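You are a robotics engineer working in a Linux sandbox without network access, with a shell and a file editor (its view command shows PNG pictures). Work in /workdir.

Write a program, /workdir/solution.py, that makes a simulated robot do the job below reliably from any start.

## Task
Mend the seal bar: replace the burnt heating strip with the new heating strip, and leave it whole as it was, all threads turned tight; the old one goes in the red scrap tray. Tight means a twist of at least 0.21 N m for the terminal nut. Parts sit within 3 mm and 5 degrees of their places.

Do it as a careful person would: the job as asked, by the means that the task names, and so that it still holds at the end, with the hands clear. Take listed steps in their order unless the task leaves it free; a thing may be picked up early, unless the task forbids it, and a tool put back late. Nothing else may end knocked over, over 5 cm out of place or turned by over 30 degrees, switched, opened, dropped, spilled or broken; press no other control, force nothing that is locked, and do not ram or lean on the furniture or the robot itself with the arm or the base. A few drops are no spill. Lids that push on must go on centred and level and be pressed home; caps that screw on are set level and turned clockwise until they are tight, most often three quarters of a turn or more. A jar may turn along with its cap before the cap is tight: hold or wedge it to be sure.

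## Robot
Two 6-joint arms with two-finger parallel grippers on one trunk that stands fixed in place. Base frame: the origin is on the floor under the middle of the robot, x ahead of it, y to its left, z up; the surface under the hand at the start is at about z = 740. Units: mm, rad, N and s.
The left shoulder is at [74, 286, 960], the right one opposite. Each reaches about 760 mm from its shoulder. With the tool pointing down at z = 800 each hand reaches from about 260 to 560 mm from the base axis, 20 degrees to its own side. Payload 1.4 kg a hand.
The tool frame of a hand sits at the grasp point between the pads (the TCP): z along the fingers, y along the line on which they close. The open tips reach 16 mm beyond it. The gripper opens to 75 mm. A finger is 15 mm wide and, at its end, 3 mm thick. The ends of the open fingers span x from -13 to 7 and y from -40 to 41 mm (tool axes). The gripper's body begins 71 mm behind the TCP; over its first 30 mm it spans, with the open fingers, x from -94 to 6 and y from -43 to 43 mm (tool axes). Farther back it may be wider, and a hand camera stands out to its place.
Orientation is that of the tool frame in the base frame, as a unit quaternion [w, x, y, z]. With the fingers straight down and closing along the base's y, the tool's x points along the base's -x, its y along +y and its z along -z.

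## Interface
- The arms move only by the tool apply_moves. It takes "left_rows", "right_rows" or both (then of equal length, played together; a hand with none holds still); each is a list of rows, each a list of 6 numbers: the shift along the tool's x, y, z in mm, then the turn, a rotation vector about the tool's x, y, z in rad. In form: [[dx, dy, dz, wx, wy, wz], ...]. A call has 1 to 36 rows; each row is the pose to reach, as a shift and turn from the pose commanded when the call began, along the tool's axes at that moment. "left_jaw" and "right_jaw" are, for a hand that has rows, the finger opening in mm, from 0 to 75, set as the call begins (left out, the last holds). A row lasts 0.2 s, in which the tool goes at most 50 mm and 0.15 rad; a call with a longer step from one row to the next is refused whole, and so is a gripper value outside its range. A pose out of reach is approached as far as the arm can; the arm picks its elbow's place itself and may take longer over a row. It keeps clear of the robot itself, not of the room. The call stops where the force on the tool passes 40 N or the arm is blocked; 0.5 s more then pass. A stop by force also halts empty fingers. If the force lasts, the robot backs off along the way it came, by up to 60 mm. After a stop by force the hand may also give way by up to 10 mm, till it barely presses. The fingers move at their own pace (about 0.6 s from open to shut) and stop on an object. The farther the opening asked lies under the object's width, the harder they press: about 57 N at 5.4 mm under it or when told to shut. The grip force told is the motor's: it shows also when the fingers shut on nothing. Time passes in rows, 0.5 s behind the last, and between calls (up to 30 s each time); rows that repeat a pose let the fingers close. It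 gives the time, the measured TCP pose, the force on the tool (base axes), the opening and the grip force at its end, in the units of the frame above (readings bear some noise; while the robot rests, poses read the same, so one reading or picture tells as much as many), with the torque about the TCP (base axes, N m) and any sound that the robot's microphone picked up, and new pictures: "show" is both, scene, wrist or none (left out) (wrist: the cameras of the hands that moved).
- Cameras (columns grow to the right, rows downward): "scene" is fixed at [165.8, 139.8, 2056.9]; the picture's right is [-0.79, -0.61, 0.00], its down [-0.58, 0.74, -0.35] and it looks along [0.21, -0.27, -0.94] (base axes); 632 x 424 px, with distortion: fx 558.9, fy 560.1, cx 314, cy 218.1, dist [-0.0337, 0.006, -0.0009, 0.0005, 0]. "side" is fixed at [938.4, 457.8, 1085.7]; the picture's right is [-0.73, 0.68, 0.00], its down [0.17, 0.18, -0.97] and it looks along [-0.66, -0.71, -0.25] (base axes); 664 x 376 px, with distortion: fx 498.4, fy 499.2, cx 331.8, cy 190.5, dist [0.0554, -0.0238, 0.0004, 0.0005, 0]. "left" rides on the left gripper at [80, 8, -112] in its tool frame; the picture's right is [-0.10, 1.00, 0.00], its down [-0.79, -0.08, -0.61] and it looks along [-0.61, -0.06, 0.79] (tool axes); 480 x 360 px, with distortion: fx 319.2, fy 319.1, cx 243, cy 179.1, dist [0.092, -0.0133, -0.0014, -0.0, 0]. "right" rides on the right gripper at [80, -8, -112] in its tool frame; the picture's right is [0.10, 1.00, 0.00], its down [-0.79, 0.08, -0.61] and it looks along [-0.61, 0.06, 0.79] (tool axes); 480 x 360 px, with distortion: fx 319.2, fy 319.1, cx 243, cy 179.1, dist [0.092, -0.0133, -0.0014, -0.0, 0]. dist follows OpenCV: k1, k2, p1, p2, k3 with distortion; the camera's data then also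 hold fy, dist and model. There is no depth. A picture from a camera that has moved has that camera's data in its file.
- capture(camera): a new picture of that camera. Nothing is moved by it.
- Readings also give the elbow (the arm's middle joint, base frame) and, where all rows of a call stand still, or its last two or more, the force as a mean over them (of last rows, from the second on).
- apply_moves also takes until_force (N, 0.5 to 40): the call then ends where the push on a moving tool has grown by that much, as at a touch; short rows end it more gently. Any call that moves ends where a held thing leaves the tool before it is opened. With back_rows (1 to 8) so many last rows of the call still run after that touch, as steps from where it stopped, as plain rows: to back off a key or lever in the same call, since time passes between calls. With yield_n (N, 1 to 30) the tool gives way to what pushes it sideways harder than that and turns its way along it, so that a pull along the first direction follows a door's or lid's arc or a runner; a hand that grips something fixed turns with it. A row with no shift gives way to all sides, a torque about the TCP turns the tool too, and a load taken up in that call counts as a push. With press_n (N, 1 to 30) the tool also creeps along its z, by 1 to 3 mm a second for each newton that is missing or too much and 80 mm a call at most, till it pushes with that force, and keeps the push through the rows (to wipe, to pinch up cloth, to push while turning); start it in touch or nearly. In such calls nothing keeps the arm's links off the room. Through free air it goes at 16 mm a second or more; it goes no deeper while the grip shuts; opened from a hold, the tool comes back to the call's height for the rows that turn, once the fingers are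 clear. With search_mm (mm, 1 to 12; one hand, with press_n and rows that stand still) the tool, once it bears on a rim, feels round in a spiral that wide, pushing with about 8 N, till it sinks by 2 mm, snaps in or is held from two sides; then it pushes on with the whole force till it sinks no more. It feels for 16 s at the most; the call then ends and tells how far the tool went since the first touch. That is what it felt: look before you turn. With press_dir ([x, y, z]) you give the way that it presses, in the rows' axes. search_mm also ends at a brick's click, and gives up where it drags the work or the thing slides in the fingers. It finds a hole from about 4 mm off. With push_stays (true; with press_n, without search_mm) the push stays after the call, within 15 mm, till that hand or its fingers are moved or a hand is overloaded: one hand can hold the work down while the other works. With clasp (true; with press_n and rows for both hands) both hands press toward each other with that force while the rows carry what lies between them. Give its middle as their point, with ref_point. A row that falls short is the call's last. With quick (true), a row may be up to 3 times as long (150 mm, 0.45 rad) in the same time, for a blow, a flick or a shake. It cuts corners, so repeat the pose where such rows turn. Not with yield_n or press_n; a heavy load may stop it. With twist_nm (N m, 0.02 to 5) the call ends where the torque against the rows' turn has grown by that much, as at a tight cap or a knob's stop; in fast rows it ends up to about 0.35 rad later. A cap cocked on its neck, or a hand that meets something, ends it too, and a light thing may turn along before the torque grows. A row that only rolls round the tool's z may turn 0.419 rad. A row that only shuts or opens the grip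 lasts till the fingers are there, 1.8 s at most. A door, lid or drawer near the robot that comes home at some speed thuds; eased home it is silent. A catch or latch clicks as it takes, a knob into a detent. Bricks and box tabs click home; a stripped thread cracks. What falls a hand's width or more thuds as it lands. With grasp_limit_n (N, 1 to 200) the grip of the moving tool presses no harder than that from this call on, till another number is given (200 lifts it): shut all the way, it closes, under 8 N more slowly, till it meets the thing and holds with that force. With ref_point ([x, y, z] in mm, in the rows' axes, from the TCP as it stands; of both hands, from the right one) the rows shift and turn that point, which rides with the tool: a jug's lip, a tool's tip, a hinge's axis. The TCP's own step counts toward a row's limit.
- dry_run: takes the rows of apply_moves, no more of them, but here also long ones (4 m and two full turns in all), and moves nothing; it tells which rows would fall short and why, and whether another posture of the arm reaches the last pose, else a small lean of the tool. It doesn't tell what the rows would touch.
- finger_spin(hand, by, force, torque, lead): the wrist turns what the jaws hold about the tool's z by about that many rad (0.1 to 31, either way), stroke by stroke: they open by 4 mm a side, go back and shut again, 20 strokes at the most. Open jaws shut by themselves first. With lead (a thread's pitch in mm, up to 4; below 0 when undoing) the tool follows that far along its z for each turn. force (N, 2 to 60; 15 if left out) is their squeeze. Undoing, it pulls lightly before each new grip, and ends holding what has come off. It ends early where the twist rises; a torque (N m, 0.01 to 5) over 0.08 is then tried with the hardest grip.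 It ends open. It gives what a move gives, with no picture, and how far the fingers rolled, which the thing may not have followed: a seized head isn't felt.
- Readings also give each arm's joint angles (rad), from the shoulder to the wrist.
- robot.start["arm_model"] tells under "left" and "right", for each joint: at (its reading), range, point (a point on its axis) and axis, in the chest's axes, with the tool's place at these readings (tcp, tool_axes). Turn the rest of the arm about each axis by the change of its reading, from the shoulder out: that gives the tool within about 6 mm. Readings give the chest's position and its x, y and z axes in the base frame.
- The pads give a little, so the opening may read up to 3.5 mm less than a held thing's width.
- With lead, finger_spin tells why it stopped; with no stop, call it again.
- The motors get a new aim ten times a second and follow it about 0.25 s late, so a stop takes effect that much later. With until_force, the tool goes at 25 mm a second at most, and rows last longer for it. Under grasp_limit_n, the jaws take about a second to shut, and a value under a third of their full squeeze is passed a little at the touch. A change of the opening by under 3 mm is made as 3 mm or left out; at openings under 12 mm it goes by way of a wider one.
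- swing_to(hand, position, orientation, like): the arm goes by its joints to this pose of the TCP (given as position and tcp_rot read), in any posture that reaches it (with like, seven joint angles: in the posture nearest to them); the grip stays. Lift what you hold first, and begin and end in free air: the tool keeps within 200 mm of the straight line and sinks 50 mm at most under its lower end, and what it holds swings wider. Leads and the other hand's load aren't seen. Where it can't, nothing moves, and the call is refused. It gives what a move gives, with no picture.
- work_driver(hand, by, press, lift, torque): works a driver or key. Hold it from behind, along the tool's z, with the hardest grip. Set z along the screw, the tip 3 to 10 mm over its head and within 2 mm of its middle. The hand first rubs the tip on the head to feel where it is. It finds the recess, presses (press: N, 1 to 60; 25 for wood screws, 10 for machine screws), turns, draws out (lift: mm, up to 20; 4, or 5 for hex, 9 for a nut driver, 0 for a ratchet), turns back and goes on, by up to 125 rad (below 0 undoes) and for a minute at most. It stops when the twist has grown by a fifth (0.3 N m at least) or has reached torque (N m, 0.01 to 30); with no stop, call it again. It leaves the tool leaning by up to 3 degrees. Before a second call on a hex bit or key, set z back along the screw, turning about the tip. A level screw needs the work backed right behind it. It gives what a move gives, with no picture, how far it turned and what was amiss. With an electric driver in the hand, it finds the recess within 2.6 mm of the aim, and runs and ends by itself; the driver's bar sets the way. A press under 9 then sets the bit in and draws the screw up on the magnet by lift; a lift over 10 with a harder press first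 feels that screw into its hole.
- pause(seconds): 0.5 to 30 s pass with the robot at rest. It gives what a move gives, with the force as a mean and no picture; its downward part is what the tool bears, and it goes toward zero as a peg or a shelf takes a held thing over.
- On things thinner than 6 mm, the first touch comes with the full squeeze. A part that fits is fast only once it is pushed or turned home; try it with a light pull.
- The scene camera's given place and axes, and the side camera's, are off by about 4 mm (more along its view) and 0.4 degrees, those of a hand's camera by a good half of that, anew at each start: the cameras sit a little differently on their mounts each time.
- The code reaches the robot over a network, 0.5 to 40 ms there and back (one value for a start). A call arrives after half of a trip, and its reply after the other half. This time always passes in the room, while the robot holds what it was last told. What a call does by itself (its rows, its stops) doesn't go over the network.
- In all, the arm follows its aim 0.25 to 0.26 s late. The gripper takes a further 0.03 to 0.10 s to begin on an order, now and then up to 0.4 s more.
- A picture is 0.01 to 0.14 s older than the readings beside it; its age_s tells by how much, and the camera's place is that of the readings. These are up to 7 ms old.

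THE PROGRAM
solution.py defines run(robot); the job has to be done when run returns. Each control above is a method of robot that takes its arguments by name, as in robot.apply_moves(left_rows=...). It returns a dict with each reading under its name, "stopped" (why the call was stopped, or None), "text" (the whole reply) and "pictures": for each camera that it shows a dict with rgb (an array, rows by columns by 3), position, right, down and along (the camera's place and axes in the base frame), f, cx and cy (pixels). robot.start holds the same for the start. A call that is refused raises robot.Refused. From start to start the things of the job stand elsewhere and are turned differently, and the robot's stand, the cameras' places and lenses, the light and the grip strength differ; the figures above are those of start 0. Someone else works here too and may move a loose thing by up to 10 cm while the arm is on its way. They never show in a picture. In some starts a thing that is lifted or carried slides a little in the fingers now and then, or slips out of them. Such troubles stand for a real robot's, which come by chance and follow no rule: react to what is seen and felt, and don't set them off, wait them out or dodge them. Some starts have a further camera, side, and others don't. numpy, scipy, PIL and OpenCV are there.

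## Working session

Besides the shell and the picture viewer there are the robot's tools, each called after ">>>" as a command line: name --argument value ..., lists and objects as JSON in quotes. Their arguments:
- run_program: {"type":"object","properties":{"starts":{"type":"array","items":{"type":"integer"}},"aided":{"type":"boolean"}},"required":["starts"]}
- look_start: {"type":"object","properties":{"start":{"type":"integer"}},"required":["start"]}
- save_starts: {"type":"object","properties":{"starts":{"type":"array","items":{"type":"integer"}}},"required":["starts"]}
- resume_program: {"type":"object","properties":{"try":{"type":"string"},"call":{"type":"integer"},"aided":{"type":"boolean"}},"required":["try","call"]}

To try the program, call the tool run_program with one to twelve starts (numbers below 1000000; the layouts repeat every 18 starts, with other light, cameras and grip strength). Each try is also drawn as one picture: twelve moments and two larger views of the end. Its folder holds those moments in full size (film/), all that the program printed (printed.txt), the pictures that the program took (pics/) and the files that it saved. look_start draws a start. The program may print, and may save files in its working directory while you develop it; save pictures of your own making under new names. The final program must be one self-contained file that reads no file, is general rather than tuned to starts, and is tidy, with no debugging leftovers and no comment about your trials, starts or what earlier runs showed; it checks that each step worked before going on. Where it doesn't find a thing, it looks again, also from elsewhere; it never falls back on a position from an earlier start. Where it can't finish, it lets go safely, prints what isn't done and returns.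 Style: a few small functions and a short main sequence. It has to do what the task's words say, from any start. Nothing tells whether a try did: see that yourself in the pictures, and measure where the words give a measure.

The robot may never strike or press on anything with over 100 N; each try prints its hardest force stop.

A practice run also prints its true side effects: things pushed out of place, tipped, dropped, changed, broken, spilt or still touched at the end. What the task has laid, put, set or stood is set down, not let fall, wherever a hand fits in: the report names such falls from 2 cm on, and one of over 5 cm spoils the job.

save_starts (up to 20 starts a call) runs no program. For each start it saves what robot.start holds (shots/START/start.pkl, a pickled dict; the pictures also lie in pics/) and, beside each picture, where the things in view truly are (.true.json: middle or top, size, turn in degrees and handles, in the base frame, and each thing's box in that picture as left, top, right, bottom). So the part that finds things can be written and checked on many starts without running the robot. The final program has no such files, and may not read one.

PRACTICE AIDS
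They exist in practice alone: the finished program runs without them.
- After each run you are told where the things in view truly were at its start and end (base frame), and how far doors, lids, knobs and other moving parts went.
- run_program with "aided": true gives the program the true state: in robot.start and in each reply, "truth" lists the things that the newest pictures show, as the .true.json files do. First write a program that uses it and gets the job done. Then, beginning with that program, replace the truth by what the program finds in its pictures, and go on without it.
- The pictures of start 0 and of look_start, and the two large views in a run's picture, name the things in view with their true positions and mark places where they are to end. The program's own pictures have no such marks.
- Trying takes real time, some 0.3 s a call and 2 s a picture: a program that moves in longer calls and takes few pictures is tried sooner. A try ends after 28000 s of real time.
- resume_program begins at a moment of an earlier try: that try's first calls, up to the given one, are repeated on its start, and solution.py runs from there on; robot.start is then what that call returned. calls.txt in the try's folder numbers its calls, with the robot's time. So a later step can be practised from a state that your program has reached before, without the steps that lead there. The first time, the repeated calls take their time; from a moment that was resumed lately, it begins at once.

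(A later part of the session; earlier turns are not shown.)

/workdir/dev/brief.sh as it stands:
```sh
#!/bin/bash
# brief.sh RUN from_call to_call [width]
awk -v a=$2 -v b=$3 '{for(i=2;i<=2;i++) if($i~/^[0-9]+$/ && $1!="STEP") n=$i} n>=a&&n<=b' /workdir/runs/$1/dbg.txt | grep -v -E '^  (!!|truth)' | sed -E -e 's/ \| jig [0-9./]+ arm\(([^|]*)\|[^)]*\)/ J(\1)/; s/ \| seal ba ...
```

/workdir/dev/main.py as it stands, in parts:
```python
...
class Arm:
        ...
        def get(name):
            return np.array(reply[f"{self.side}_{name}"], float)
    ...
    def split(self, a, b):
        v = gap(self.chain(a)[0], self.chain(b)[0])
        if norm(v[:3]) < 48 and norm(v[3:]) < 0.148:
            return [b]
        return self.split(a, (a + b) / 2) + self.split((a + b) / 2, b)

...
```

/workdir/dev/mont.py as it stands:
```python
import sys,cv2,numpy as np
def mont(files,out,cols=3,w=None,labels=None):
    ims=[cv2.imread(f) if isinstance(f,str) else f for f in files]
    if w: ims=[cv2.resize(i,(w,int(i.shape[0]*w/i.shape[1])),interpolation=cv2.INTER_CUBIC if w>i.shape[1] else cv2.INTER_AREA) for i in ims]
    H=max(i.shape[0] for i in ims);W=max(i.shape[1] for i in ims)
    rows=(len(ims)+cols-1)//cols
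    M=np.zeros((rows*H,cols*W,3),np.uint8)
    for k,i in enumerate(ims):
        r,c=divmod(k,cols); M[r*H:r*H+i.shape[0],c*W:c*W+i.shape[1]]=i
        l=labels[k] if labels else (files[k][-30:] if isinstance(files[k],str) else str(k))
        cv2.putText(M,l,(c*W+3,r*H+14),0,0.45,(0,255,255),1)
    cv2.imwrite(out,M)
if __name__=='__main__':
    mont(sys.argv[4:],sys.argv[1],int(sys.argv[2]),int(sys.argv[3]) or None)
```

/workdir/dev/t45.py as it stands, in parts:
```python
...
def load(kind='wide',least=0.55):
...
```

```bash
cd /workdir; sed -n 1130,1460p dev/main.py
```

```text
        """Moves a part to one of the places on the support."""
        self.retrieve(part)
        _, arm, grip, turn, k = self.plan(part, support, places)
        part.place = part.place @ turn
        if support is not self.bar:
            part.refuge = support, places[k]
        elif part not in self.mounted:
            part.refuge = self.top, part.place
        self.take(arm, part, grip)
        if support is self.bar:
            self.thread(arm, places[k])
        else:
            self.put(arm, support, places[k])

    def park(self, part):
        """Lays a part on the bench. The cover may also go on the strip rest, on the side that the new strip leaves free."""
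        spots = self.spots(part)
        if part is self.cover:
            side = -np.sign((inv(self.rest.place) @ self.new.place)[1, 3])
            spots += [self.rest.place @ flat(0, 25 * side, 14) @ turn for turn in part.turns]
        self.transfer(part, self.top, spots)

    def scrapped(self):
        return not self.old.lost and (np.abs(carry(inv(self.tray.place), self.old.corners())) < (187, 39, 20)).all()

    def scrap(self):
        if not self.scrapped():
            self.transfer(self.old, self.tray, [flat(z=5) @ turn for turn in self.old.turns])
        with suppress(Mishap):
            self.find([self.tray], self.tray.place)
        if not self.scrapped():
            raise Mishap("the burnt strip is not in the tray")

    def refit(self, part):
        """Puts a part on its seat. One that lies badly for that is first laid more handily."""
        self.retrieve(part)
        seats = [part.seat @ turn for turn in part.turns]
        direct = self.cost(part, self.bar, seats)
        if direct > 7:
            least, arm, grip = self.plan(part.at(self.bar.place @ part.seat), self.bar, seats)[:3]
            heights = self.heights(part)
            spots = [spot for spot in self.spots(part) if arm.effort(spot @ grip, heights) < 2]
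            if self.cost(part, self.top, spots) + least + 3 < direct:
                self.transfer(part, self.top, spots)
        self.transfer(part, self.bar, seats)

    # ------------------------------------------------------------ the nuts

    def sweep(self, nut, way):
        """The arm that can turn the nut farthest, and the grips of one stroke. That runs anticlockwise for the way 1
        and clockwise for -1."""
        heights, options = self.heights(), []
        for arm, lean in product(self.arms, LEANS):
            point = (0, 0, 8.5 + 3 * lean)    # high enough for the fingers to miss the clamp
            grips = [pinch(point, arm.bearing(nut.place[:3, 3]) + way * h, lean) for h in np.linspace(-1.2, 1.2, 19)]
            efforts = np.array([arm.effort(nut.place @ grip, heights) for grip in grips])
            runs = label(efforts < 2)[0]
            for run in range(1, runs.max() + 1):
                steps = np.flatnonzero(runs == run)
                worth = len(steps) / 7 - efforts[steps].mean() - lean ** 2 - self.whim()
                options.append((worth, arm, grips[steps[0]:steps[-1] + 1]))
        _, arm, grips = max(options, key=lambda o: o[0], default=(0, None, []))
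        if len(grips) < 4:
            raise Mishap("neither arm can turn the nut")
        return arm, grips

    def face(self, nut, way):
        """Brings a hand round the nut to turn it. The choice is made again once that arm knows its errors."""
        nut.place = pose(nut.place[:3, 3])
        for _ in range(2):
            arm, grips = self.sweep(nut, way)
            self.use(arm, nut.place[:3, 3])
        for grip in grips[-1], grips[len(grips) // 2]:
            arm.goto(up(nut.place @ grip, 38), jaw=nut.span[1] + 16)
            self.look(arm, nut)
        self.approach(arm, nut, self.deepened(nut, grips)[0])
        return arm, grips

    def deepened(self, nut, grips):
        """The higher the nut stands over its clamp, the deeper the fingers may take it."""
        return [up(grip, -0.7 * (nut.place[2, 3] - TABLE - nut.seat[2, 3])) for grip in grips]

    def stroke(self, arm, nut, grips, twist=None):
        """Shuts the fingers on the nut and turns it through the grips. Near the end of the thread it is pressed down."""
        before, push = arm.where(), 2.0 if nut.undone > NUT_TURNS - 1.5 else 0.2
        arm.move(*[up(nut.place @ grip, -push) for grip in self.deepened(nut, grips[1:])], jaw=0, twist=twist)
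        if not arm.pinches():
            raise Mishap("the fingers missed the nut")
        turns = gap(arm.where(), before)[5] / (2 * np.pi)
        nut.undone, nut.place = nut.undone + turns, up(nut.place, turns)
        nut.place[2, 3] = np.clip(nut.place[2, 3], TABLE + nut.seat[2, 3], TABLE + nut.seat[2, 3] + NUT_TURNS)

    def swing_back(self, arm, nut, grips):
        """Opens the fingers and takes them back to the first grip, high enough to miss the clamp."""
        lifts = np.minimum(5, np.minimum(2.5 * np.arange(len(grips)), 1.5 * np.arange(len(grips))[::-1]))
        goals = [up(nut.place @ grip, lift) for grip, lift in zip(self.deepened(nut, grips[::-1]), lifts)]
        arm.move(*goals, jaw=arm.width + 12)

    def nut_height(self, arm, nut, *others):
        """Lets go of the nut and sees how far it stands over its seat. The other parts are looked at, too."""
        arm.move(up(arm.where(), 22), pace=10, jaw=arm.width + 16)
        self.look(arm, nut, *others)
        return nut.place[2, 3] - TABLE - nut.seat[2, 3]

    def unscrew(self, nut, turns):
        """Goes on till the nut is undone by so many turns in all."""
        arm, grips = self.face(nut, 1)
        self.stroke(arm, nut, grips)
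        while nut.undone < turns:
            self.swing_back(arm, nut, grips)
            self.stroke(arm, nut, grips)
        height = self.nut_height(arm, nut)
        if height < turns - 2.5:
            nut.undone = height
            raise Mishap("the nut has not come up")

    def take_off(self, nut):
        """Unscrews a nut and lays it aside. One that has gone missing in its last turn is off already."""
        if nut.undone < NUT_TURNS + (-1 if nut.lost else 0.1):
            self.unscrew(nut, NUT_TURNS + 0.5)
        self.park(nut)

    def askew(self, clamp):
        return abs(gap(clamp.place, self.bar.place @ clamp.seat)[5]) > np.radians(3)

    def straighten(self, clamp):
        """Takes a clamp by its lip, beside the nut, and turns it into line with the bar."""
        arm, grip = self.plan(clamp, self.bar, [clamp.seat])[1:3]
        self.approach(arm, clamp, flat(17) @ grip)
        clamp.place = self.bar.place @ clamp.seat
        arm.move(clamp.place @ flat(17) @ grip, jaw=0)
        self.let_go(arm, clamp)

    def creep(self, arm, nut, end):
        """Turns on in small steps, up to the grip `end` at most, and tells whether the nut has come tight. For a margin,
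        it goes on for a few steps more unless the twist is ample."""
        T, twists, axis = arm.where(), [arm.twist], pose(nut.place[:3, 3])
        while twists[-1] < AMPLE and max(twists[:-3], default=0) < TIGHT:
            if max(twists) < TIGHT and gap(T, nut.place @ end)[5] < 0.04:
                return False
            T = axis @ flat(yaw=-0.06) @ inv(axis) @ T
            arm.move(T)
            twists.append(arm.twist)
        arm.move(arm.where())
        return True

    def tighten(self, nut, clamp):
        if nut.lost and self.offset(nut, nut.seat)[2] > NUT_TURNS - 1:
            self.refit(nut)
        if self.askew(clamp):
            if nut.undone < 0.3:
                self.unscrew(nut, 0.3)
            self.straighten(clamp)
        arm, grips = self.face(nut, -1)
        while True:
            self.stroke(arm, nut, grips, twist=0.2)
            tight = self.creep(arm, nut, grips[-1])
            if tight or nut.undone < -3:
                break
            self.swing_back(arm, nut, grips)
        nut.undone, height = 0.0, self.nut_height(arm, nut, clamp)
        if height > 2.5 or not tight:
            nut.undone = height
            raise Mishap("the nut has not come tight")
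        if self.askew(clamp):
            raise Mishap("the clamp has turned under the nut")

    # ------------------------------------------------------------ mishaps

    def withdraw(self, but=None):
        for arm in self.arms:
            if arm is not but and arm.aside != 0:
                arm.tuck()

    def note_drop(self, arm):
        """A load that drops while it is lifted off its seat is expected back there. Any other is lost."""
        part, seat = arm.load, self.bar.place @ arm.load.seat
        part.lost = any(norm((T - seat)[:2, 3]) > 15 for T in (part.place, part.lay))
        arm.unload(part.lay)
        self.mounted += [] if part.lost else [part]

    def free_hands(self):
        """Opens the fingers. What they still hold is set down first, unless it has not come away at all."""
        for arm in self.arms:
            if arm.holds() and norm(gap(arm.load.place, arm.load.lay)[:3]) < 6:
                arm.load.undone = min(arm.load.undone, NUT_TURNS - 1)
                self.note_drop(arm)
            if arm.holds():
                support, place = arm.load.refuge
                arm.rise()
                if support.lost:
                    arm.goto(arm.holding(arm.load.lay, TABLE + CARRY - arm.load.lay[2, 3]))
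                    support.lost = False
                    self.find([support], support.place)
                self.put(arm, support, place)
            elif arm.aside is None:
                if arm.load:
                    self.note_drop(arm)
                arm.move(jaw=max(45, arm.opening))

    def track_down(self, part):
        """Finds a lost part by what has changed on the bench. If it shows nowhere, its last place is tried again."""
        def backdrop(z):
            first, parts = self.at_first
            return first.from_above(z) - first.drawn(parts, z) + first.drawn(others, z)

        last, mounted, others = part.place, self.mounted, self.but(part)
        self.mounted = [other for other in mounted if other is not part]
        odds = np.exp(-norm(MAP - last[:2, 3], axis=2) / 1200)
        for view in self.overviews():
            part.place = flat(z=TABLE)
            for place in [place for likeness, place in likely_places(view, [part], odds, backdrop) if likeness > 0.5][:2]:
                ray = carry(inv(view.place), place[:3, 3])
                depth = min(ray[2], *cast(view.place, others, ray[None, :2] / ray[2])[0])    # it may lie on something
                part.place = pose(carry(view.place, ray * depth / ray[2]), place[:3, :3])
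                with suppress(Mishap):
                    return self.examine(part)
        self.mounted, part.place, part.lost, part.astray = mounted, last, False, False

    def retrieve(self, part):
        """Finds a part that has dropped or was moved, and stands it upright."""
        if part.lost:
            self.track_down(part)
        for _ in range(5):
            if part.fallen() and not part.tail:
                self.tumble(part)
        part.lost = part.place[2, 2] < 0.8
        if part.lost:
            raise Mishap(f"the {part.name} lies the wrong way up")

    def clearing(self, arm, part, heights):
        """A free spot near the jig at which the hand can lean both ways."""
        def cost(spot):
            efforts = [min(20, arm.effort(spot @ pinch((0, 0, 6), 0, tilt), heights)) for tilt in TILTS[[0, -1]]]
            return sum(efforts) + norm((spot - self.jig.place)[:2, 3]) / 200

        ahead = [spot for spot in self.spots(part) if (flat(yaw=-arm.bearing(spot[:3, 3])) @ spot)[0, 0] > 0.8]
        return min((spot for spot in ahead if norm((spot - self.jig.place)[:2, 3]) < 350), key=cost, default=self.jig.place)

    def tumble(self, part):
        """Moves a fallen part to a free spot, and on the way turns it as far towards upright as the hand can lean."""
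        heights, options = self.heights(part), []
        sides = [(part.place @ flat(yaw=k * np.pi / 6))[:3, 1] for k in range(0, 12, 1 if part in self.nuts else 3)]
        for arm in self.arms:
            spot = self.clearing(arm, part, heights)
            efforts = [arm.effort(spot @ pinch((0, 0, 6), 0, tilt), heights) for tilt in TILTS]
            for side, before in product([side for side in sides if abs(side[2]) < 0.7], TILTS):
                T = pinch(carry(part.place, part.core) - (0, 0, 4), np.arctan2(-side[0], side[1]), before)
                cost = arm.effort(T, heights) + self.crowding(part, T) + 10 * abs(side[2]) + self.whim()
                for after, effort in zip(TILTS, efforts):
                    goal = spot @ pinch((0, 0, 0), 0, after) @ inv(T) @ part.place
                    tilt = np.arccos(np.clip(goal[2, 2], -1, 1))
                    falls_back = tilt > np.radians(105)
                    options.append((cost + effort + 4 * tilt + 4 * falls_back, arm, inv(part.place) @ T, goal))
        cost, arm, grip, goal = min(options, key=lambda option: option[0])
        if cost == np.inf:
            raise Mishap(f"neither arm can pick up the {part.name}")
        part.refuge = self.top, part.resting(goal, TABLE)
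        self.take(arm, part, grip)
        self.put(arm, *part.refuge)

    def persist(self, step, *parts):
        """Does a step. After a mishap it frees the hands and starts the step over."""
        for self.attempt in range(ATTEMPTS):
            try:
                if self.attempt:
                    self.free_hands()
                for arm in self.arms if self.attempt == 2 else []:
                    arm.rise()
                    arm.errors = Errors()
                return step(*parts)
            except Mishap as mishap:
                print(mishap)
        raise Mishap(f"giving up after {ATTEMPTS} attempts")


def steps_of(bench):
    steps = [("find the parts", bench.survey)]
    steps += [("take off a nut", bench.take_off, nut) for nut in bench.nuts]
    steps += [("take off a clamp", bench.park, clamp) for clamp in bench.clamps]
    steps += [("take off the cover", bench.park, bench.cover), ("scrap the burnt strip", bench.scrap)]
    steps += [("fit the new strip", bench.refit, bench.new), ("put the cover back", bench.refit, bench.cover)]
    steps += [("put a clamp back", bench.refit, clamp) for clamp in bench.clamps]
    for nut, clamp in zip(bench.nuts, bench.clamps):
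        steps += [("put a nut back", bench.refit, nut), ("tighten it", bench.tighten, nut, clamp)]
    return steps


def run(robot):
    bench = Bench(robot)
    steps = steps_of(bench)
    try:
        while steps:
            bench.persist(*steps[0][1:])
            steps.pop(0)
    except (Mishap, robot.Refused) as mishap:
        print(f"{mishap}; not done:", ", ".join(step[0] for step in steps))
    for finish in bench.free_hands, bench.withdraw:
        with suppress(Mishap, robot.Refused):
            finish()
```

```bash
cd /workdir; dev/brief.sh 052_start419 296 346 230; grep -n "truth" runs/052_start419/dbg.txt | cut -c1-700 | sed -n '4,6p;10,12p'
```

```text
 look 296 J(-0.2 0.6 -0.2)| end clamp 0.76 -0.0 0.1 0.0 -0.0°
STEP 10 put a clamp back n=296 t=0
 plan 0.2s cost 2.4 left lean 30 grip [ 7.6 -0. 15.7] to [356.7 282.1 780. ] -90
 plan 0.2s cost 2.4 left lean 30 grip [ 7.6 -0. 15.7] to [356.7 282.1 780. ] -90
 look 301 | end clamp 0.81 0.3 -0.7 0.0 -0.3°
 MISHAP 303 the end clamp is not seen at its place pin<look<approach
 look 303 
 move 304 l F [-2.9 2.1 1.1] M -0.02 jaw 44.9
 changes 307 end clamp 0.87 [ 480. -121.] 142 | 0.66 [ 456. -103.] -37 | 0.59 [594. 383.] -1 | 0.58 [639. 380.] 6
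 look 310 J(-0.6 0.0 -0.4)
 pin 310 | end clamp 0.88 0.3 0.5 0.0 0.5° [ 485.5 -122. 740. ] yaw 145 z-axis [ 0 0 100] {U88 L44 R40 D76 E34} [([479,-128,747],144,0),([357,-37,787],90,0)]
 look 313 J(-0.1 0.1 -0)
 pin 313 | end clamp 0.88 0.2 0.3 0.0 0.0° [ 485.5 -122.3 740. ] yaw 145 z-axis [ 0 0 100] {U88 L43 R43 D73 E36} [([479,-128,747],144,0),([357,-37,787],90,0)]
 plan 0.6s cost 13.5 left lean 30 grip [ 7.6 -0. 15.7] to [357.1 282.8 780. ] -90
 plan 0.4s cost 1.7 left lean 0 grip [ 0.8 0. 16.7] to [357.1 282.8 780. ] -90
 plan 0.4s cost 8.4 right lean 30 grip [ 7.6 -0. 15.7] to [270. 260. 740.] -90
 plan 0.3s cost 8.4 right lean 30 grip [ 7.6 -0. 15.7] to [270. 260. 740.] -90
 look 316 | end clamp 0.87 0.6 -2.4 0.0 -0.7°
 look 318 | end clamp 0.85 -0.8 -0.1 0.0 0.0°
 move 319 r (1.4 0.7 2.3|-0.1 0.0 0) F [ 1.5 -1.1 2.9] M 0.01 jaw 42.1
 move 320 r F [ 0.2 -0.2 2.3] M -0.02 jaw 25.4
 move 321 r (0.5 -0.7 -1.6|0.0 0.2 0.1) F [-0.8 1. -2.7] M -0.04 jaw 25.4
 look 322 | load 0.90(-0.3 0.1 -0.2|0.0 -0.2 0)
 look 325 J(0.4 -0.4 -0.4)| load 0.90(-0.3 0.1 -0.3|-0.0 -0.2 0)
 move 327 r (60.7 -51.8 86.6|-0.3 0.2 -20.8) F [-4.2 -8.2 -0.6] M 0.01 jaw 25.4
 MISHAP 330 the end clamp is not seen at its place pin<look<let_go
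 look 330 J(1.3 -1.4 0.2)| end clamp 0.00
 move 331 r F [ 0.2 -0.3 0. ] M -0.01 jaw 45.2
 changes 333 end clamp 0.79 [195. 275.] 142 | 0.74 [357. 401.] 6 | 0.68 [426. 332.] 21 | 0.67 [231. 470.] 85
 fingers 0.91 (-0.1 0.0 0.2|0.0 0.0 -0)
 look 336 J(-9.8 15.3 1.6)
 look 338 J(9.7 1.8 -4.3)
 pin 338 | end clamp 0.77 -0.6 0.8 0.0 0.3° [185.2 290.8 740. ] yaw -33 z-axis [ 0 0 100] {U77 L32 R37 D54 E25} [([192,271,747],-32,0),([357,-37,787],90,0)]
 look 341 J(-0.0 0.1 -1.2)
 pin 341 | end clamp 0.78 -0.4 0.6 -0.0 -0.3° [185.5 290.4 740. ] yaw -33 z-axis [ 0 0 100] {U77 L33 R39 D55 E24} [([192,271,747],-32,0),([357,-37,787],90,0)]
 MISHAP 341 neither arm can move the end clamp plan<cost<refit<persist
 plan 0.2s cost 2.0 left lean 0 grip [ 0.8 0. 16.7] to [357.1 282.7 780. ] -90
 MISHAP 341 neither arm can move the end clamp plan<cost<refit<persist
 MISHAP 341 neither arm can move the end clamp plan<transfer<refit<persist
 move 342 r F [ 0.5 0.6 -2. ] M -0.03 jaw 45.2
 MISHAP 342 neither arm can move the end clamp plan<cost<refit<persist
 plan 0.2s cost 2.2 left lean 12 grip [ 5. -0. 16.4] to [357.1 282.7 780. ] -90
 MISHAP 342 neither arm can move the end clamp plan<cost<refit<persist
 MISHAP 342 neither arm can move the end clamp plan<transfer<refit<persist
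 move 343 r F [ 0.8 1.5 -2. ] M -0.01 jaw 45.2
 MISHAP 343 neither arm can move the end clamp plan<cost<refit<persist
 plan 0.2s cost 2.0 left lean 0 grip [ 0.8 0. 16.7] to [357.1 282.7 780. ] -90
 MISHAP 343 neither arm can move the end clamp plan<cost<refit<persist
 MISHAP 343 neither arm can move the end clamp plan<transfer<refit<persist
 move 344 r F [ 0.4 1.7 -1.2] M -0.03 jaw 45.2
 MISHAP 344 neither arm can move the end clamp plan<cost<refit<persist
 plan 0.2s cost 2.4 left lean 0 grip [ 0.8 0. 16.7] to [357.1 282.7 780. ] -90
 MISHAP 344 neither arm can move the end clamp plan<cost<refit<persist
 MISHAP 344 neither arm can move the end clamp plan<transfer<refit<persist
 move 345 r F [ 0.8 0.8 -2.3] M -0.07 jaw 45.2
 MISHAP 345 neither arm can move the end clamp plan<cost<refit<persist
 plan 0.2s cost 2.8 left lean 22 grip [-2.4 0. 16.1] to [357.1 282.7 780. ] -90
 MISHAP 345 neither arm can move the end clamp plan<cost<refit<persist
 MISHAP 345 neither arm can move the end clamp plan<transfer<refit<persist
 move 346 r F [ 0. 1.2 -1.9] M -0.03 jaw 45.2
 MISHAP 346 neither arm can move the end clamp plan<cost<refit<persist
 plan 0.2s cost 2.5 left lean 0 grip [ 0.8 0. 16.7] to [357.1 282.7 780. ] -90
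 MISHAP 346 neither arm can move the end clamp plan<cost<refit<persist
 MISHAP 346 neither arm can move the end clamp plan<transfer<refit<persist
 MISHAP 346 giving up after 8 attempts persist
Traceback (most recent call last):
 File "/workdir/dev/dbg.py",line 167,in go
 B.persist(step,*parts)
 ~~~~~~~~~^^^^^^^^^^^^^
 File "/workdir/dev/main.py",line 1403,in persist
 raise Mishap(f"giving up after {ATTEMPTS} attempts")
main.Mishap: giving up after 8 attempts

130:  truth [('new heati', [436.0, 104.0, 756.0], -92.0, 0), ('non-stick', [358.0, 115.0, 775.0], -90.0, 0), ('end clamp', [357.0, 265.0, 787.0], -89.0, 0), ('end clamp', [426.0, -167.0, 747.0], 22.0, 0), ('terminal ', [360.0, -137.0, 748.0], -154.0, 0), ('terminal ', [420.0, -109.0, 748.0], -150.0, 0), ('burnt hea', [357.0, 114.0, 778.0], -90.0, 0)]
142:  truth [('new heati', [436.0, 104.0, 756.0], -92.0, 0), ('non-stick', [358.0, 115.0, 775.0], -90.0, 0), ('end clamp', [477.0, -73.0, 747.0], 134.0, 0), ('end clamp', [426.0, -167.0, 747.0], 22.0, 0), ('terminal ', [360.0, -137.0, 748.0], -154.0, 0), ('terminal ', [420.0, -109.0, 748.0], -150.0, 0), ('burnt hea', [357.0, 114.0, 778.0], -90.0, 0)]
154:  truth [('new heati', [436.0, 104.0, 756.0], -92.0, 0), ('non-stick', [486.0, 102.0, 762.0], -91.0, 0), ('end clamp', [477.0, -73.0, 747.0], 134.0, 0), ('end clamp', [426.0, -167.0, 747.0], 22.0, 0), ('terminal ', [360.0, -137.0, 748.0], -154.0, 0), ('terminal ', [420.0, -109.0, 748.0], -150.0, 0), ('burnt hea', [356.0, 114.0, 778.0], -90.0, 0)]
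243:  truth [('new heati', [357.0, 114.0, 778.0], -90.0, 0), ('non-stick', [358.0, 115.0, 775.0], -90.0, 0), ('end clamp', [477.0, -73.0, 747.0], 134.0, 0), ('end clamp', [357.0, -37.0, 787.0], 90.0, 0), ('terminal ', [360.0, -137.0, 748.0], -154.0, 0), ('terminal ', [420.0, -109.0, 748.0], -150.0, 0), ('burnt hea', [239.0, -2.0, 746.0], -79.0, 0)]
```

```bash
cd /workdir; dev/brief.sh 052_start425 138 162 260
```

```text
 look 138 J(0.2 0.3 -0.1)| terminal 0.80 -3.5 0.2 0.0 1.4°
STEP 3 take off a clamp n=138 t=0
 plan 0.6s cost 1.9 right lean 45 grip [ 9.9 -0. 14.9] to [ 360. -340. 740.] 158
 look 141 J(-2.6 -0.4 -3.4)| end clamp 0.82 0.5 0.6 0.0 -0.1°
 look 143 J(1.4 -1.3 0.4)| end clamp 0.78 0.1 0.1 0.0 -0.0°
 move 144 r (-0.7 -0.2 -1.4|-0.2 0.4 -0.1) F [-1.3 0.3 0.4] M -0.02 jaw 40.8
 move 145 r F [-0.3 -0.2 1.2] M 0.05 jaw 25.3
 move 146 r (-0.3 0.5 0.1|0.2 -0.0 -0.1) F [-0.1 0.4 -1.9] M 0.00 jaw 25.3
 look 147 J(-0.2 0.2 -0.2)| load 0.57/0.72(-2.5 0.2 -2.2|0.1 -7.6 -0.1) at [158.9 0.7 93.7]
 look 150 | load 0.57/0.84(2.0 0.0 2.5|0.1 7.7 -0.1)
 MISHAP 152 stopped in row 4 (right hand): the force on the tool passed its limit at 40 N move<put<transfer<park<persist
 move 152 r (1.0 0.2 5.8|-0.0 0.2 0) F [-1. 0.3 -0.4] M 0.03 jaw 25.3
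 look 156 | load 0.82(0.0 0.1 0.0|0.1 0.0 -0.1)
 move 158 r (5.5 0.3 5.3|0.0 -1.2 0.4) F [-3.5 1.9 8.8] M -0.05 jaw 25.3
 look 161 | end clamp 0.78 2.9 -0.2 0.0 -0.0°
 plan 1.9s cost 1.1 right lean 30 grip [ 7.6 -0. 15.7] to [ 360. -340. 740.] 158
```

```bash
cd /workdir; sed -n 148,160p runs/052_start425/calls.txt | cut -c1-400; cat runs/052_start425/printed.txt | head -20 | cut -c1-250; ls runs/052_start425/pics | awk -F_ '$1>=140 && $1<=162' | tr '\n' ' '; cat dev/t51.py | head -40
```

```text
148 474.1 s apply_moves
149 475.2 s apply_moves
150 475.2 s capture
151 476.4 s apply_moves
152 477.9 s apply_moves
153 479.4 s apply_moves
154 480.1 s apply_moves
155 481.3 s apply_moves
156 481.3 s capture
157 482.4 s apply_moves
158 483.9 s apply_moves
159 484.6 s apply_moves
160 486.1 s apply_moves
stopped in row 4 (right hand): the force on the tool passed its limit at 40 N (the readings are from after the stop); the commanded pose is now the measured one
stopped in row 5 (right hand): the held thing left the tool; the commanded pose is now the measured one
the clamp has turned under the nut
155_right.json 155_right.png 158_right.json 158_right.png 160_right.json 160_right.png import sys,pickle,time,glob
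sys.path.insert(0,'/workdir/dev')
import dbg,main
from dbg import *
import importlib.util
np.set_printoptions(precision=2)
def load(run,k=0):
    f=sorted(glob.glob(f'/workdir/runs/{run}/ck_*.pkl'),key=lambda s:int(s.split('ck_')[1][:-4]))[k]
    return pickle.load(open(f,'rb'))[1]
if __name__=='__main__':
    dbg.OUT=sys.stdout
    B=load('040_start114')
    H=B.heights();nut=B.nuts[0]
    for off in (0,10,16,22,28,34):
        for A in B.arms:
            A.errors=Errors()
            q=np.array([.45,1.3,.6,.85,1.5,0])*[1 if A.side=='right' else -1,1,1,1,1,1]
            A.errors.learn(A.state(q),np.r_[-off*.9,-off*.44,0,0,0,0],np.eye(6)*1e-6)
        t=time.time()
        A,g=B.sweep(nut,1);print(off,A.side,len(g),np.degrees(np.arccos(-g[0][2,2])),np.array([A.effort(pose(nut.place[:3,3])@x,H) for x in g]),time.time()-t)
        nut.place=pose(nut.place[:3,3])
```

```bash
cd /workdir; cat dev/dbg.py | sed -n 130,200p; cat dev/sol.sh; cat dev/t68.py; cat dev/t78.py
```

```text
@patch(Bench,'pin')
def _(old,B,A,part,*a):
    ways=last.pop('ways','')
    if last.get('line') is not None: return old(B,A,part,*a)
    last['line']=''
    try: return old(B,A,part,*a)
    finally:
        say('  pin',R.n,last['line'],lie(part.place),'astray'*int(part.astray),ways,R.truths(part.name[:3] if part.tail>150 else part.name[-4:]));last['line']=None
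        cv2.imwrite(f'ov_{R.n:03d}.jpg',overlay(A.view,B.parts,A.hand()))
@patch(Bench,'take')
def _(old,B,A,part,grip):
    if part.fallen() and not part.tail:
        G=part.refuge[0].place@part.refuge[1];say('  tumble',A.side,'lean %.0f -> %.0f'%tuple(np.degrees(np.arcsin((P@grip)[2,0]*-1)) for P in (part.place,G)),'to',lie(G))
    return old(B,A,part,grip)
def refresh(B):
    F=Bench(type('X',(),dict(start=pickle.load(open('/workdir/shots/0/start.pkl','rb')))))
    def allparts(b): return [b.jig,b.bar,b.tray,b.rest,b.new,b.old,b.cover,*b.clamps,*b.nuts]
    for p,f in zip(allparts(B),allparts(F)): p.__dict__.update({k:v for k,v in f.__dict__.items() if k!='place' and (k not in ('lay','refuge','lost','astray','undone') or k not in p.__dict__)})
    for o,f in [(B,F),*zip(B.arms,F.arms)]: o.__dict__.update({k:v for k,v in f.__dict__.items() if k not in o.__dict__})
    B.arms[1].other,B.arms[0].other=B.arms
    return B
def go(robot,resume=None,until=None,extra=None,back=0,drops=(),carried=0.25):
    global OUT,R,DICE
    DICE=np.random.default_rng(int(sum(p['rgb'].sum() for p in robot.start.get('pictures',{}).values()))+len(drops))
    OUT=open('dbg.txt','w');R=robot=Logged(robot);first=0
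    try:
        if resume:
            R.n=resume[1];first,B=pickle.load(open('/workdir/runs/%s/ck_%d.pkl'%resume,'rb'));B.robot=R;first-=back
            for A in B.arms:
                A.robot=R
                if 'tucked' in A.__dict__: A.aside=0 if A.__dict__.pop('tucked') else None
            refresh(B)
        else: B=Bench(R)
        steps=steps_of(B)
        for k in range(first,until or len(steps)):
            name,step,*parts=steps[k];say('STEP',k,name,'n=%d t=%.0f'%(R.n,R.log[-1]['r'].get('t',0)))
            last['drop']=k in drops and ('carry' if DICE.random()<carried else 'rise')
            B.persist(step,*parts)
            say('  truth',R.truths('heating','cover','end clamp','terminal'))
            for A in B.arms: A.view=None
            B.at_first[0].slopes={}
            pickle.dump((k+1,B),open(f'ck_{R.n}.pkl','wb'))
        if extra: extra(B)
        else: B.withdraw()
        say('DONE')
    except Exception as e:
        say(traceback.format_exc());print('FAILED',repr(e))
    finally:
        pickle.dump(R.log,open('log.pkl','wb'));pickle.dump(FITS,open('fits.pkl','wb'))
TRACE=0
def trace(A,what):
    if TRACE:
        r=R.capture(camera=A.side);cv2.imwrite(f'tr_{R.n:03d}.jpg',r['pictures'][A.side]['rgb'][...,::-1])
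        say('    trace',R.n,what,'tip z %.1f'%carry(A.where(),(0,0,14.7))[2],R.truths('end clamp','terminal'))
@patch(Bench,'stroke')
def _(old,B,A,*a,**k):
    r=old(B,A,*a,**k);trace(A,'stroke');return r
@patch(Bench,'swing_back')
def _(old,B,A,*a,**k):
    r=old(B,A,*a,**k);trace(A,'back');return r
@patch(Bench,'creep')
def _(old,B,A,*a,**k):
    r=old(B,A,*a,**k)
    if r: trace(A,'crept')
    return r

def touch(B):
    "how deep are the fingertips truly"
    nut=B.nuts[0]
    for A in B.arms:
        for lean in deg([0,30]):
#!/bin/bash
cat > /workdir/solution.py <<X
import sys
sys.path.insert(0,'/workdir/dev')
import dbg
def run(robot):
    dbg.go(robot$1)
X
date
from t51 import *
import os
from multiprocessing import Pool
dbg.OUT=open('/dev/null','w');dbg.R=type('X',(),dict(n=0))
def ck(run,k):
    for f in glob.glob(f'/workdir/runs/{run}/ck_*.pkl'):
        kk,B=pickle.load(open(f,'rb'))
        if kk==k: return refresh(B)
def two(run):
    B=ck(run,1);B.arms=ck(run,9).arms;rng=np.random.default_rng(1)
    def transfer(part,support,places):
        H=B.heights(part);c,A,g,turn,k=B.plan(part,support,places);T=part.place@turn@g;t=A.effort(T,H)+B.crowding(part,T)
        part.place=support.place@places[k];B.mounted=[p for p in B.mounted if p is not part]
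        info.append((c,t,'%s%s%.0f:%.1f'%(A.side[0],'x'*int(abs(g[0,1])>.5),np.degrees(np.arcsin(-g[2,0])),c)))
    info=[];B.transfer=transfer
    for p in B.nuts+B.clamps+[B.cover]: B.park(p)
    B.old.place=B.tray.place
    B.refit(B.new);B.refit(B.cover)
    out=[run+' '+' '.join(i[2] for i in info)]
    for part in B.clamps+B.nuts:
        home=part.place;res=[];bad=[]
        H=B.heights(part);free=distance_transform_edt(H>TABLE)*CELL<12
        for t in range(200):
            a=rng.uniform(0,6.3);d=rng.uniform(50,100)*(t>0)
            P=flat(d*np.cos(a),d*np.sin(a))@home@flat(yaw=rng.uniform(-.5,.5)*(t>0))
            if not all(free[cell_of(p)] for p in carry(P,[(0,0,0),(10,0,0)])): continue
            part.place=P;info=[]
            try:
                B.refit(part);res.append('%d'%min(9,info[0][1])+'r'*(len(info)>1))
                if info[0][0]>8: bad.append('(%d %d %d)'%(*P[:2,3],yaw_of(P))+'>'.join(i[2] for i in info))
            except Mishap: res.append('X');bad.append('(%d %d %d)X'%(*P[:2,3],yaw_of(P)))
            if len(res)>=(12 if part in B.clamps else 5): break
        out.append('  %s %s %4.0f %s %s'%(part.name[-4:],home[:2,3].round(),yaw_of(home),''.join(res),' '.join(bad)))
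        part.place=B.bar.place@part.seat;B.mounted.append(part)
    return '\n'.join(out)
if __name__=='__main__':
    with Pool(2) as p:
        for o in p.imap(two,[os.path.basename(d) for d in sorted(glob.glob('/workdir/runs/%s_*'%sys.argv[1]))]): print(o,flush=True)
from t51 import *
import os,main_049
from multiprocessing import Pool
from t68 import ck
new=Arm.strain
def plans(run,old):
    Arm.strain=main_049.Arm.strain if old else new
    B=ck(run,1);B.arms=ck(run,9).arms;info=[]
    def transfer(part,support,places):
        c,A,g,turn,k=B.plan(part,support,places)
        part.place=support.place@places[k];B.mounted=[p for p in B.mounted if p is not part]+[part]*(support is B.bar)
        info.append('%s%.0f:%.1f'%(A.side[0],np.degrees(np.arcsin(-g[2,0])),c))
    B.transfer=transfer
    for n in B.nuts:
        n.place=pose(n.place[:3,3]);A,g=B.sweep(n,1);info.append('%s%.0f/%d'%(A.side[0],np.degrees(np.arccos(-g[0][2,2])),len(g)))
    for p in B.nuts+B.clamps+[B.cover]: B.park(p)
    transfer(B.old,B.tray,[flat(z=5)@t for t in B.old.turns])
    for p in [B.new,B.cover]+B.clamps+B.nuts: B.refit(p)
    return info
def two(run):
    try: a,b=plans(run,1),plans(run,0)
    except Exception as e: return run+repr(e)
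    return '%2d '%(int(run.split('start')[1])%18)+' '.join(y if x==y else '[%s>%s]'%(x,y) for x,y in zip(a,b))+(' LEN' if len(a)!=len(b) else '')
if __name__=='__main__':
    runs={}
    for d in sorted(glob.glob('/workdir/runs/04[478]_*')):
        if len(glob.glob(d+'/ck_*'))==15: runs[int(d.split('start')[1])%18]=os.path.basename(d)
    with Pool(2) as p:
        for o in p.imap(two,[runs[k] for k in sorted(runs)]): print(o,flush=True)
```

```bash
cd /workdir; python dev/mont.py view/a425.png 3 480 runs/052_start425/pics/149_right.png runs/052_start425/pics/155_right.png runs/052_start425/pics/158_right.png runs/052_start425/pics/160_right.png 2>&1 | tail -1; ls runs/052_start425/pics | grep png | tr '\n' ' ' | cut -c1-900; python - <<'X'
import pickle,numpy as np
L=pickle.load(open('runs/052_start425/log.pkl','rb'))
print(len(L))
for i in range(149,160):
    e=L[i];r=e['r']
    print(i,{k:(v if k!='right_rows' else np.round(v,1)[:,:3].tolist()) for k,v in e.items() if k not in('r',)}.__repr__()[:420], r.get('right_position'), r.get('right_ft_force'), r.get('stopped'))
print(L[152]['r']['text'][:900])
X
```

```text
AttributeError: 'NoneType' object has no attribute 'shape'
000_left.png 000_right.png 000_scene.png 000_side.png 004_scene.png 008_left.png 011_left.png 013_left.png 016_left.png 018_left.png 075_left.png 078_left.png 080_left.png 084_left.png 087_left.png 093_left.png 099_right.png 101_right.png 103_right.png 106_right.png 108_right.png 155_right.png 158_right.png 160_right.png 164_right.png 167_right.png 172_right.png 176_right.png 178_right.png 182_right.png 185_right.png 192_right.png 197_right.png 200_right.png 202_right.png 206_right.png 209_right.png 214_right.png 218_right.png 220_right.png 224_right.png 227_right.png 232_right.png 236_right.png 238_right.png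 242_right.png 245_right.png 250_right.png 253_right.png 255_right.png 260_right.png 263_right.png 268_right.png 271_scene.png 274_right.png 276_right.png 280_right.png 282_right.png 284_right.png 291_right.png 294_right.png 297_right.png 299_right.png 301_right.png 305_right.png 307
558
149 {'call': 'apply_moves', 'kw': {'right_rows': [[14.7500901, 2.8145245, 18.3531537, -0.0024577, 0.0121918, -0.0117428], [27.034561, 3.8697521, 33.0657325, -0.0035785, 0.0157508, -0.0177344], [39.1847547, 4.3173565, 47.866362, -0.0034679, 0.0193796, -0.0219213]]}, 'n': 149} [352.0, -338.9, 774.5] [0.8, -1.6, 1.8] None
150 {'call': 'capture', 'kw': {'camera': 'right'}, 'n': 150} None None None
151 {'call': 'apply_moves', 'kw': {'right_rows': [[7.2357627, 0.365936, 9.2431067, 0.004086, -0.1367284, 0.0031802], [6.9432731, 0.3473422, 9.1980802, 0.0043672, -0.1365056, 0.0029481]]}, 'n': 151} [350.7, -338.6, 761.4] [0.4, -0.1, 1.0] None
152 {'call': 'apply_moves', 'kw': {'right_rows': [[-1.6923236, 2.0968422, 6.349285, -0.008683, -0.0110534, 0.0088929], [2.7002169, 1.8782035, 9.384099, -0.0080496, -0.0084988, 0.0082612], [5.8931505, 2.0390267, 12.8065914, -0.0080674, -0.0084815, 0.0082989], [7.8998021, 2.5824541, 16.6774593, -0.0086761, -0.0110482, 0.0089853]]}, 'n': 152} [354.0, -338.5, 749.0] [-1.0, 0.3, -0.4] stopped in row 4 (right hand): the force on the tool passed its limit at 40 N (the readings are from after the stop); the commanded pose is now the measured one
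153 {'call': 'apply_moves', 'kw': {'right_rows': [[-18.7336027, 0.8037879, -13.5171831, -0.0038233, -0.0170963, 0.0041613], [-30.6735994, 0.139189, -26.7862769, -0.0037649, -0.017229, 0.004001], [-42.588989, -0.5303201, -40.0671016, -0.0036977, -0.0173538, 0.0038412], [-54.4774493, -1.2079624, -53.3520224, -0.0036129, -0.0174669, 0.003707], [-66.3399658, -1.8971656, -66.6339661, -0.0034992, -0.0175674, 0.0036218]]}, 'n': [355.1, -338.6, 838.9] [-0.4, 0.8, -1.8] None
154 {'call': 'apply_moves', 'kw': {'right_rows': [[14.0727221, -2.5812715, 5.6022856, 0.0090676, 0.0193299, -0.0051282]]}, 'n': 154} [352.6, -338.4, 831.7] [-0.7, 0.3, 1.1] None
155 {'call': 'apply_moves', 'kw': {'right_rows': [[12.6416197, 0.6118091, 13.2382079, -0.0001212, -2.11e-05, 0.0009257], [24.7278282, 1.2640772, 26.6059178, 0.0004851, 0.0003132, 0.001778], [36.805739, 1.9186296, 39.9676502, 0.0010946, 0.0006617, 0.0026483]]}, 'n': 155} [352.0, -338.5, 776.5] [0.0, -0.9, 3.3] None
156 {'call': 'capture', 'kw': {'camera': 'right'}, 'n': 156} None None None
157 {'call': 'apply_moves', 'kw': {'right_rows': [[8.6839937, -1.1853124, 10.6138803, 0.0026668, -0.0012196, 0.0111153], [8.6839937, -1.1853124, 10.6138803, 0.0026668, -0.0012196, 0.0111153]]}, 'n': 157} [351.7, -339.2, 762.1] [-0.3, 0.4, 2.2] None
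158 {'call': 'apply_moves', 'kw': {'right_rows': [[-0.8292443, 2.3816797, 3.1977219, -0.0103791, -0.0052408, -0.0058243], [-2.2152229, 4.0393992, 6.1863636, -0.0151906, -0.0113441, -0.0081409], [2.2181908, 3.8005256, 9.2753766, -0.0145993, -0.0087883, -0.0087496], [5.4410347, 3.9473091, 12.7510468, -0.0146235, -0.0087989, -0.0087049], [7.5311205, 4.4705192, 16.650481, -0.0152145, -0.0112835, -0.0080416]]}, 'n': 158} [358.5, -339.2, 748.4] [-3.5, 1.9, 8.8] None
159 {'call': 'apply_moves', 'kw': {'right_rows': [[-5.0837861, 0.8881112, -1.0104568, -0.0031596, -0.014156, 0.0034546]]}, 'n': 159} [360.2, -339.3, 749.3] [-1.2, 0.5, -0.7] None
t: 477.9
left_position: [254.8, 297.9, 1013.0]
left_tcp_rot: [0.019, -0.001, 1.0, -0.016]
left_ft_force: [0.2, 0.9, -0.4]
left_moment: [0.02, 0.02, -0.03]
left_opening: 44.5
left_grasp_force: 0.0
left_joint angles: [-0.014, -0.154, 0.0, 1.831, 1.428, 1.538, -0.01]
left_elbow: [40.0, 299.9, 1220.9]
right_position: [354.0, -338.5, 749.0]
right_tcp_rot: [0.353, 0.158, 0.919, -0.079]
right_ft_force: [-1.0, 0.3, -0.4]
right_moment: [-0.03, 0.0, 0.03]
right_opening: 25.3
right_grasp_force: 51.9
right_joint angles: [-0.03, 0.389, 0.0, 2.782, -0.737, 1.81, 0.223]
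right_elbow: [180.0, -303.0, 1204.0]
right joints allow a turn about the tool's z of: [1.92, -2.443]
chest position: [0.2, -0.1, 960.0]
chest axes: [[1.0, 0.0, 0.0], [0.0, 1.0, 0.0], [0.0, 0.0, 1.0]]
stops so far: 1, the hardest at 40 N
stopped in row 4 (right hand): the force on the tool passed its limit at 40 N (the readings are from 
```

```bash
cd /workdir; python - <<'X'
import pickle,numpy as np
L=pickle.load(open('runs/052_start419/log.pkl','rb'))
for i in range(322,330):
    e=L[i];r=e['r']
    print(i,e['call'],len(e['kw'].get('right_rows',[])), r.get('right_position'), r.get('right_elbow'),r.get('left_position'), r.get('right_ft_force'), r.get('stopped'))
    t=r.get('text','')
    print('    ',[l[:300] for l in t.split('\n') if not l.startswith(('left_','right_','t:','chest'))])
X
grep -l "out of reach" runs/05*/log.pkl runs/04*/log.pkl 2>/dev/null; sed -n 468,480p dev/main.py
```

```text
322 capture 0 None None None None None
     ['taken']
323 apply_moves 17 [336.0, 191.3, 843.6] [177.0, -92.0, 1108.0] [253.2, 294.6, 1008.5] [-3.6, -7.8, 0.4] None
     ['right hand out of reach, approached as far as the arm can: row 15 (row 15: the arm would meet the other arm; short by 21.0 mm and 0.105 rad)', "right joints allow a turn about the tool's z of: [2.269, 0.0]"]
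324 apply_moves 5 [335.7, 191.5, 843.9] [177.0, -92.0, 1108.0] [253.2, 294.5, 1008.5] [-1.1, -2.8, -0.4] None
     ['right hand out of reach, approached as far as the arm can: row 1 (row 1: the arm would meet the other arm; short by 27.0 mm and 0.105 rad)', "right joints allow a turn about the tool's z of: [2.269, 0.0]"]
325 capture 0 None None None None None
     ['taken']
326 apply_moves 9 [335.7, 191.5, 843.9] [177.0, -92.0, 1108.0] [253.2, 294.5, 1008.5] [-1.1, -2.7, 0.3] None
     ['right hand out of reach, approached as far as the arm can: row 1 (row 1: the arm would meet the other arm; short by 23.0 mm and 0.07 rad)', "right joints allow a turn about the tool's z of: [2.269, 0.0]"]
327 apply_moves 25 [334.0, 192.5, 843.0] [177.1, -92.0, 1107.1] [253.2, 294.5, 1008.5] [-4.2, -8.2, -0.6] None
     ['right hand out of reach, approached as far as the arm can: row 1 (row 1: the arm would meet the other arm; short by 13.0 mm and 0.035 rad)', "right joints allow a turn about the tool's z of: [2.269, 0.0]"]
328 apply_moves 1 [334.1, 192.5, 843.2] [177.0, -92.1, 1108.1] [253.2, 294.5, 1008.5] [-2.4, -4.7, 0.1] None
     ["right joints allow a turn about the tool's z of: [2.269, 0.0]"]
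329 apply_moves 4 [335.3, 191.8, 843.2] [177.0, -92.1, 1108.1] [253.2, 294.5, 1008.5] [-0.1, -0.2, -0.7] None
     ['right hand out of reach, approached as far as the arm can: row 2 (row 2: the arm would meet the other arm; short by 15.0 mm and 0.017 rad)', "right joints allow a turn about the tool's z of: [2.094, 0.0]"]
runs/052_start419/log.pkl
class Arm:
    """One arm. Its goals are true poses of the tool; it allows for the errors of its readings and for friction."""
    JOINTS = [0, 1, 3, 4, 5, 6]
    PLAY = 0.003       # backlash of the first joint
    STRETCHED = 0.3    # the least bend of the elbow

    def __init__(self, robot, side, waiting):
        start, model = robot.start, robot.start["arm_model"][side]
        chest = pose(start["chest position"], Rotation.from_matrix(np.transpose(start["chest axes"])).as_matrix())
        self.robot, self.side, self.waiting = robot, side, waiting
        self.zero, self.limits, axes, points = (np.array(model[k])[self.JOINTS] for k in ("at", "range", "axis", "point"))
        self.axes, self.points = unit(axes @ chest[:3, :3].T), carry(chest, points)
        self.tool = chest @ pose(model["tcp"], Rotation.from_matrix(np.transpose(model["tool_axes"])).as_matrix())
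```

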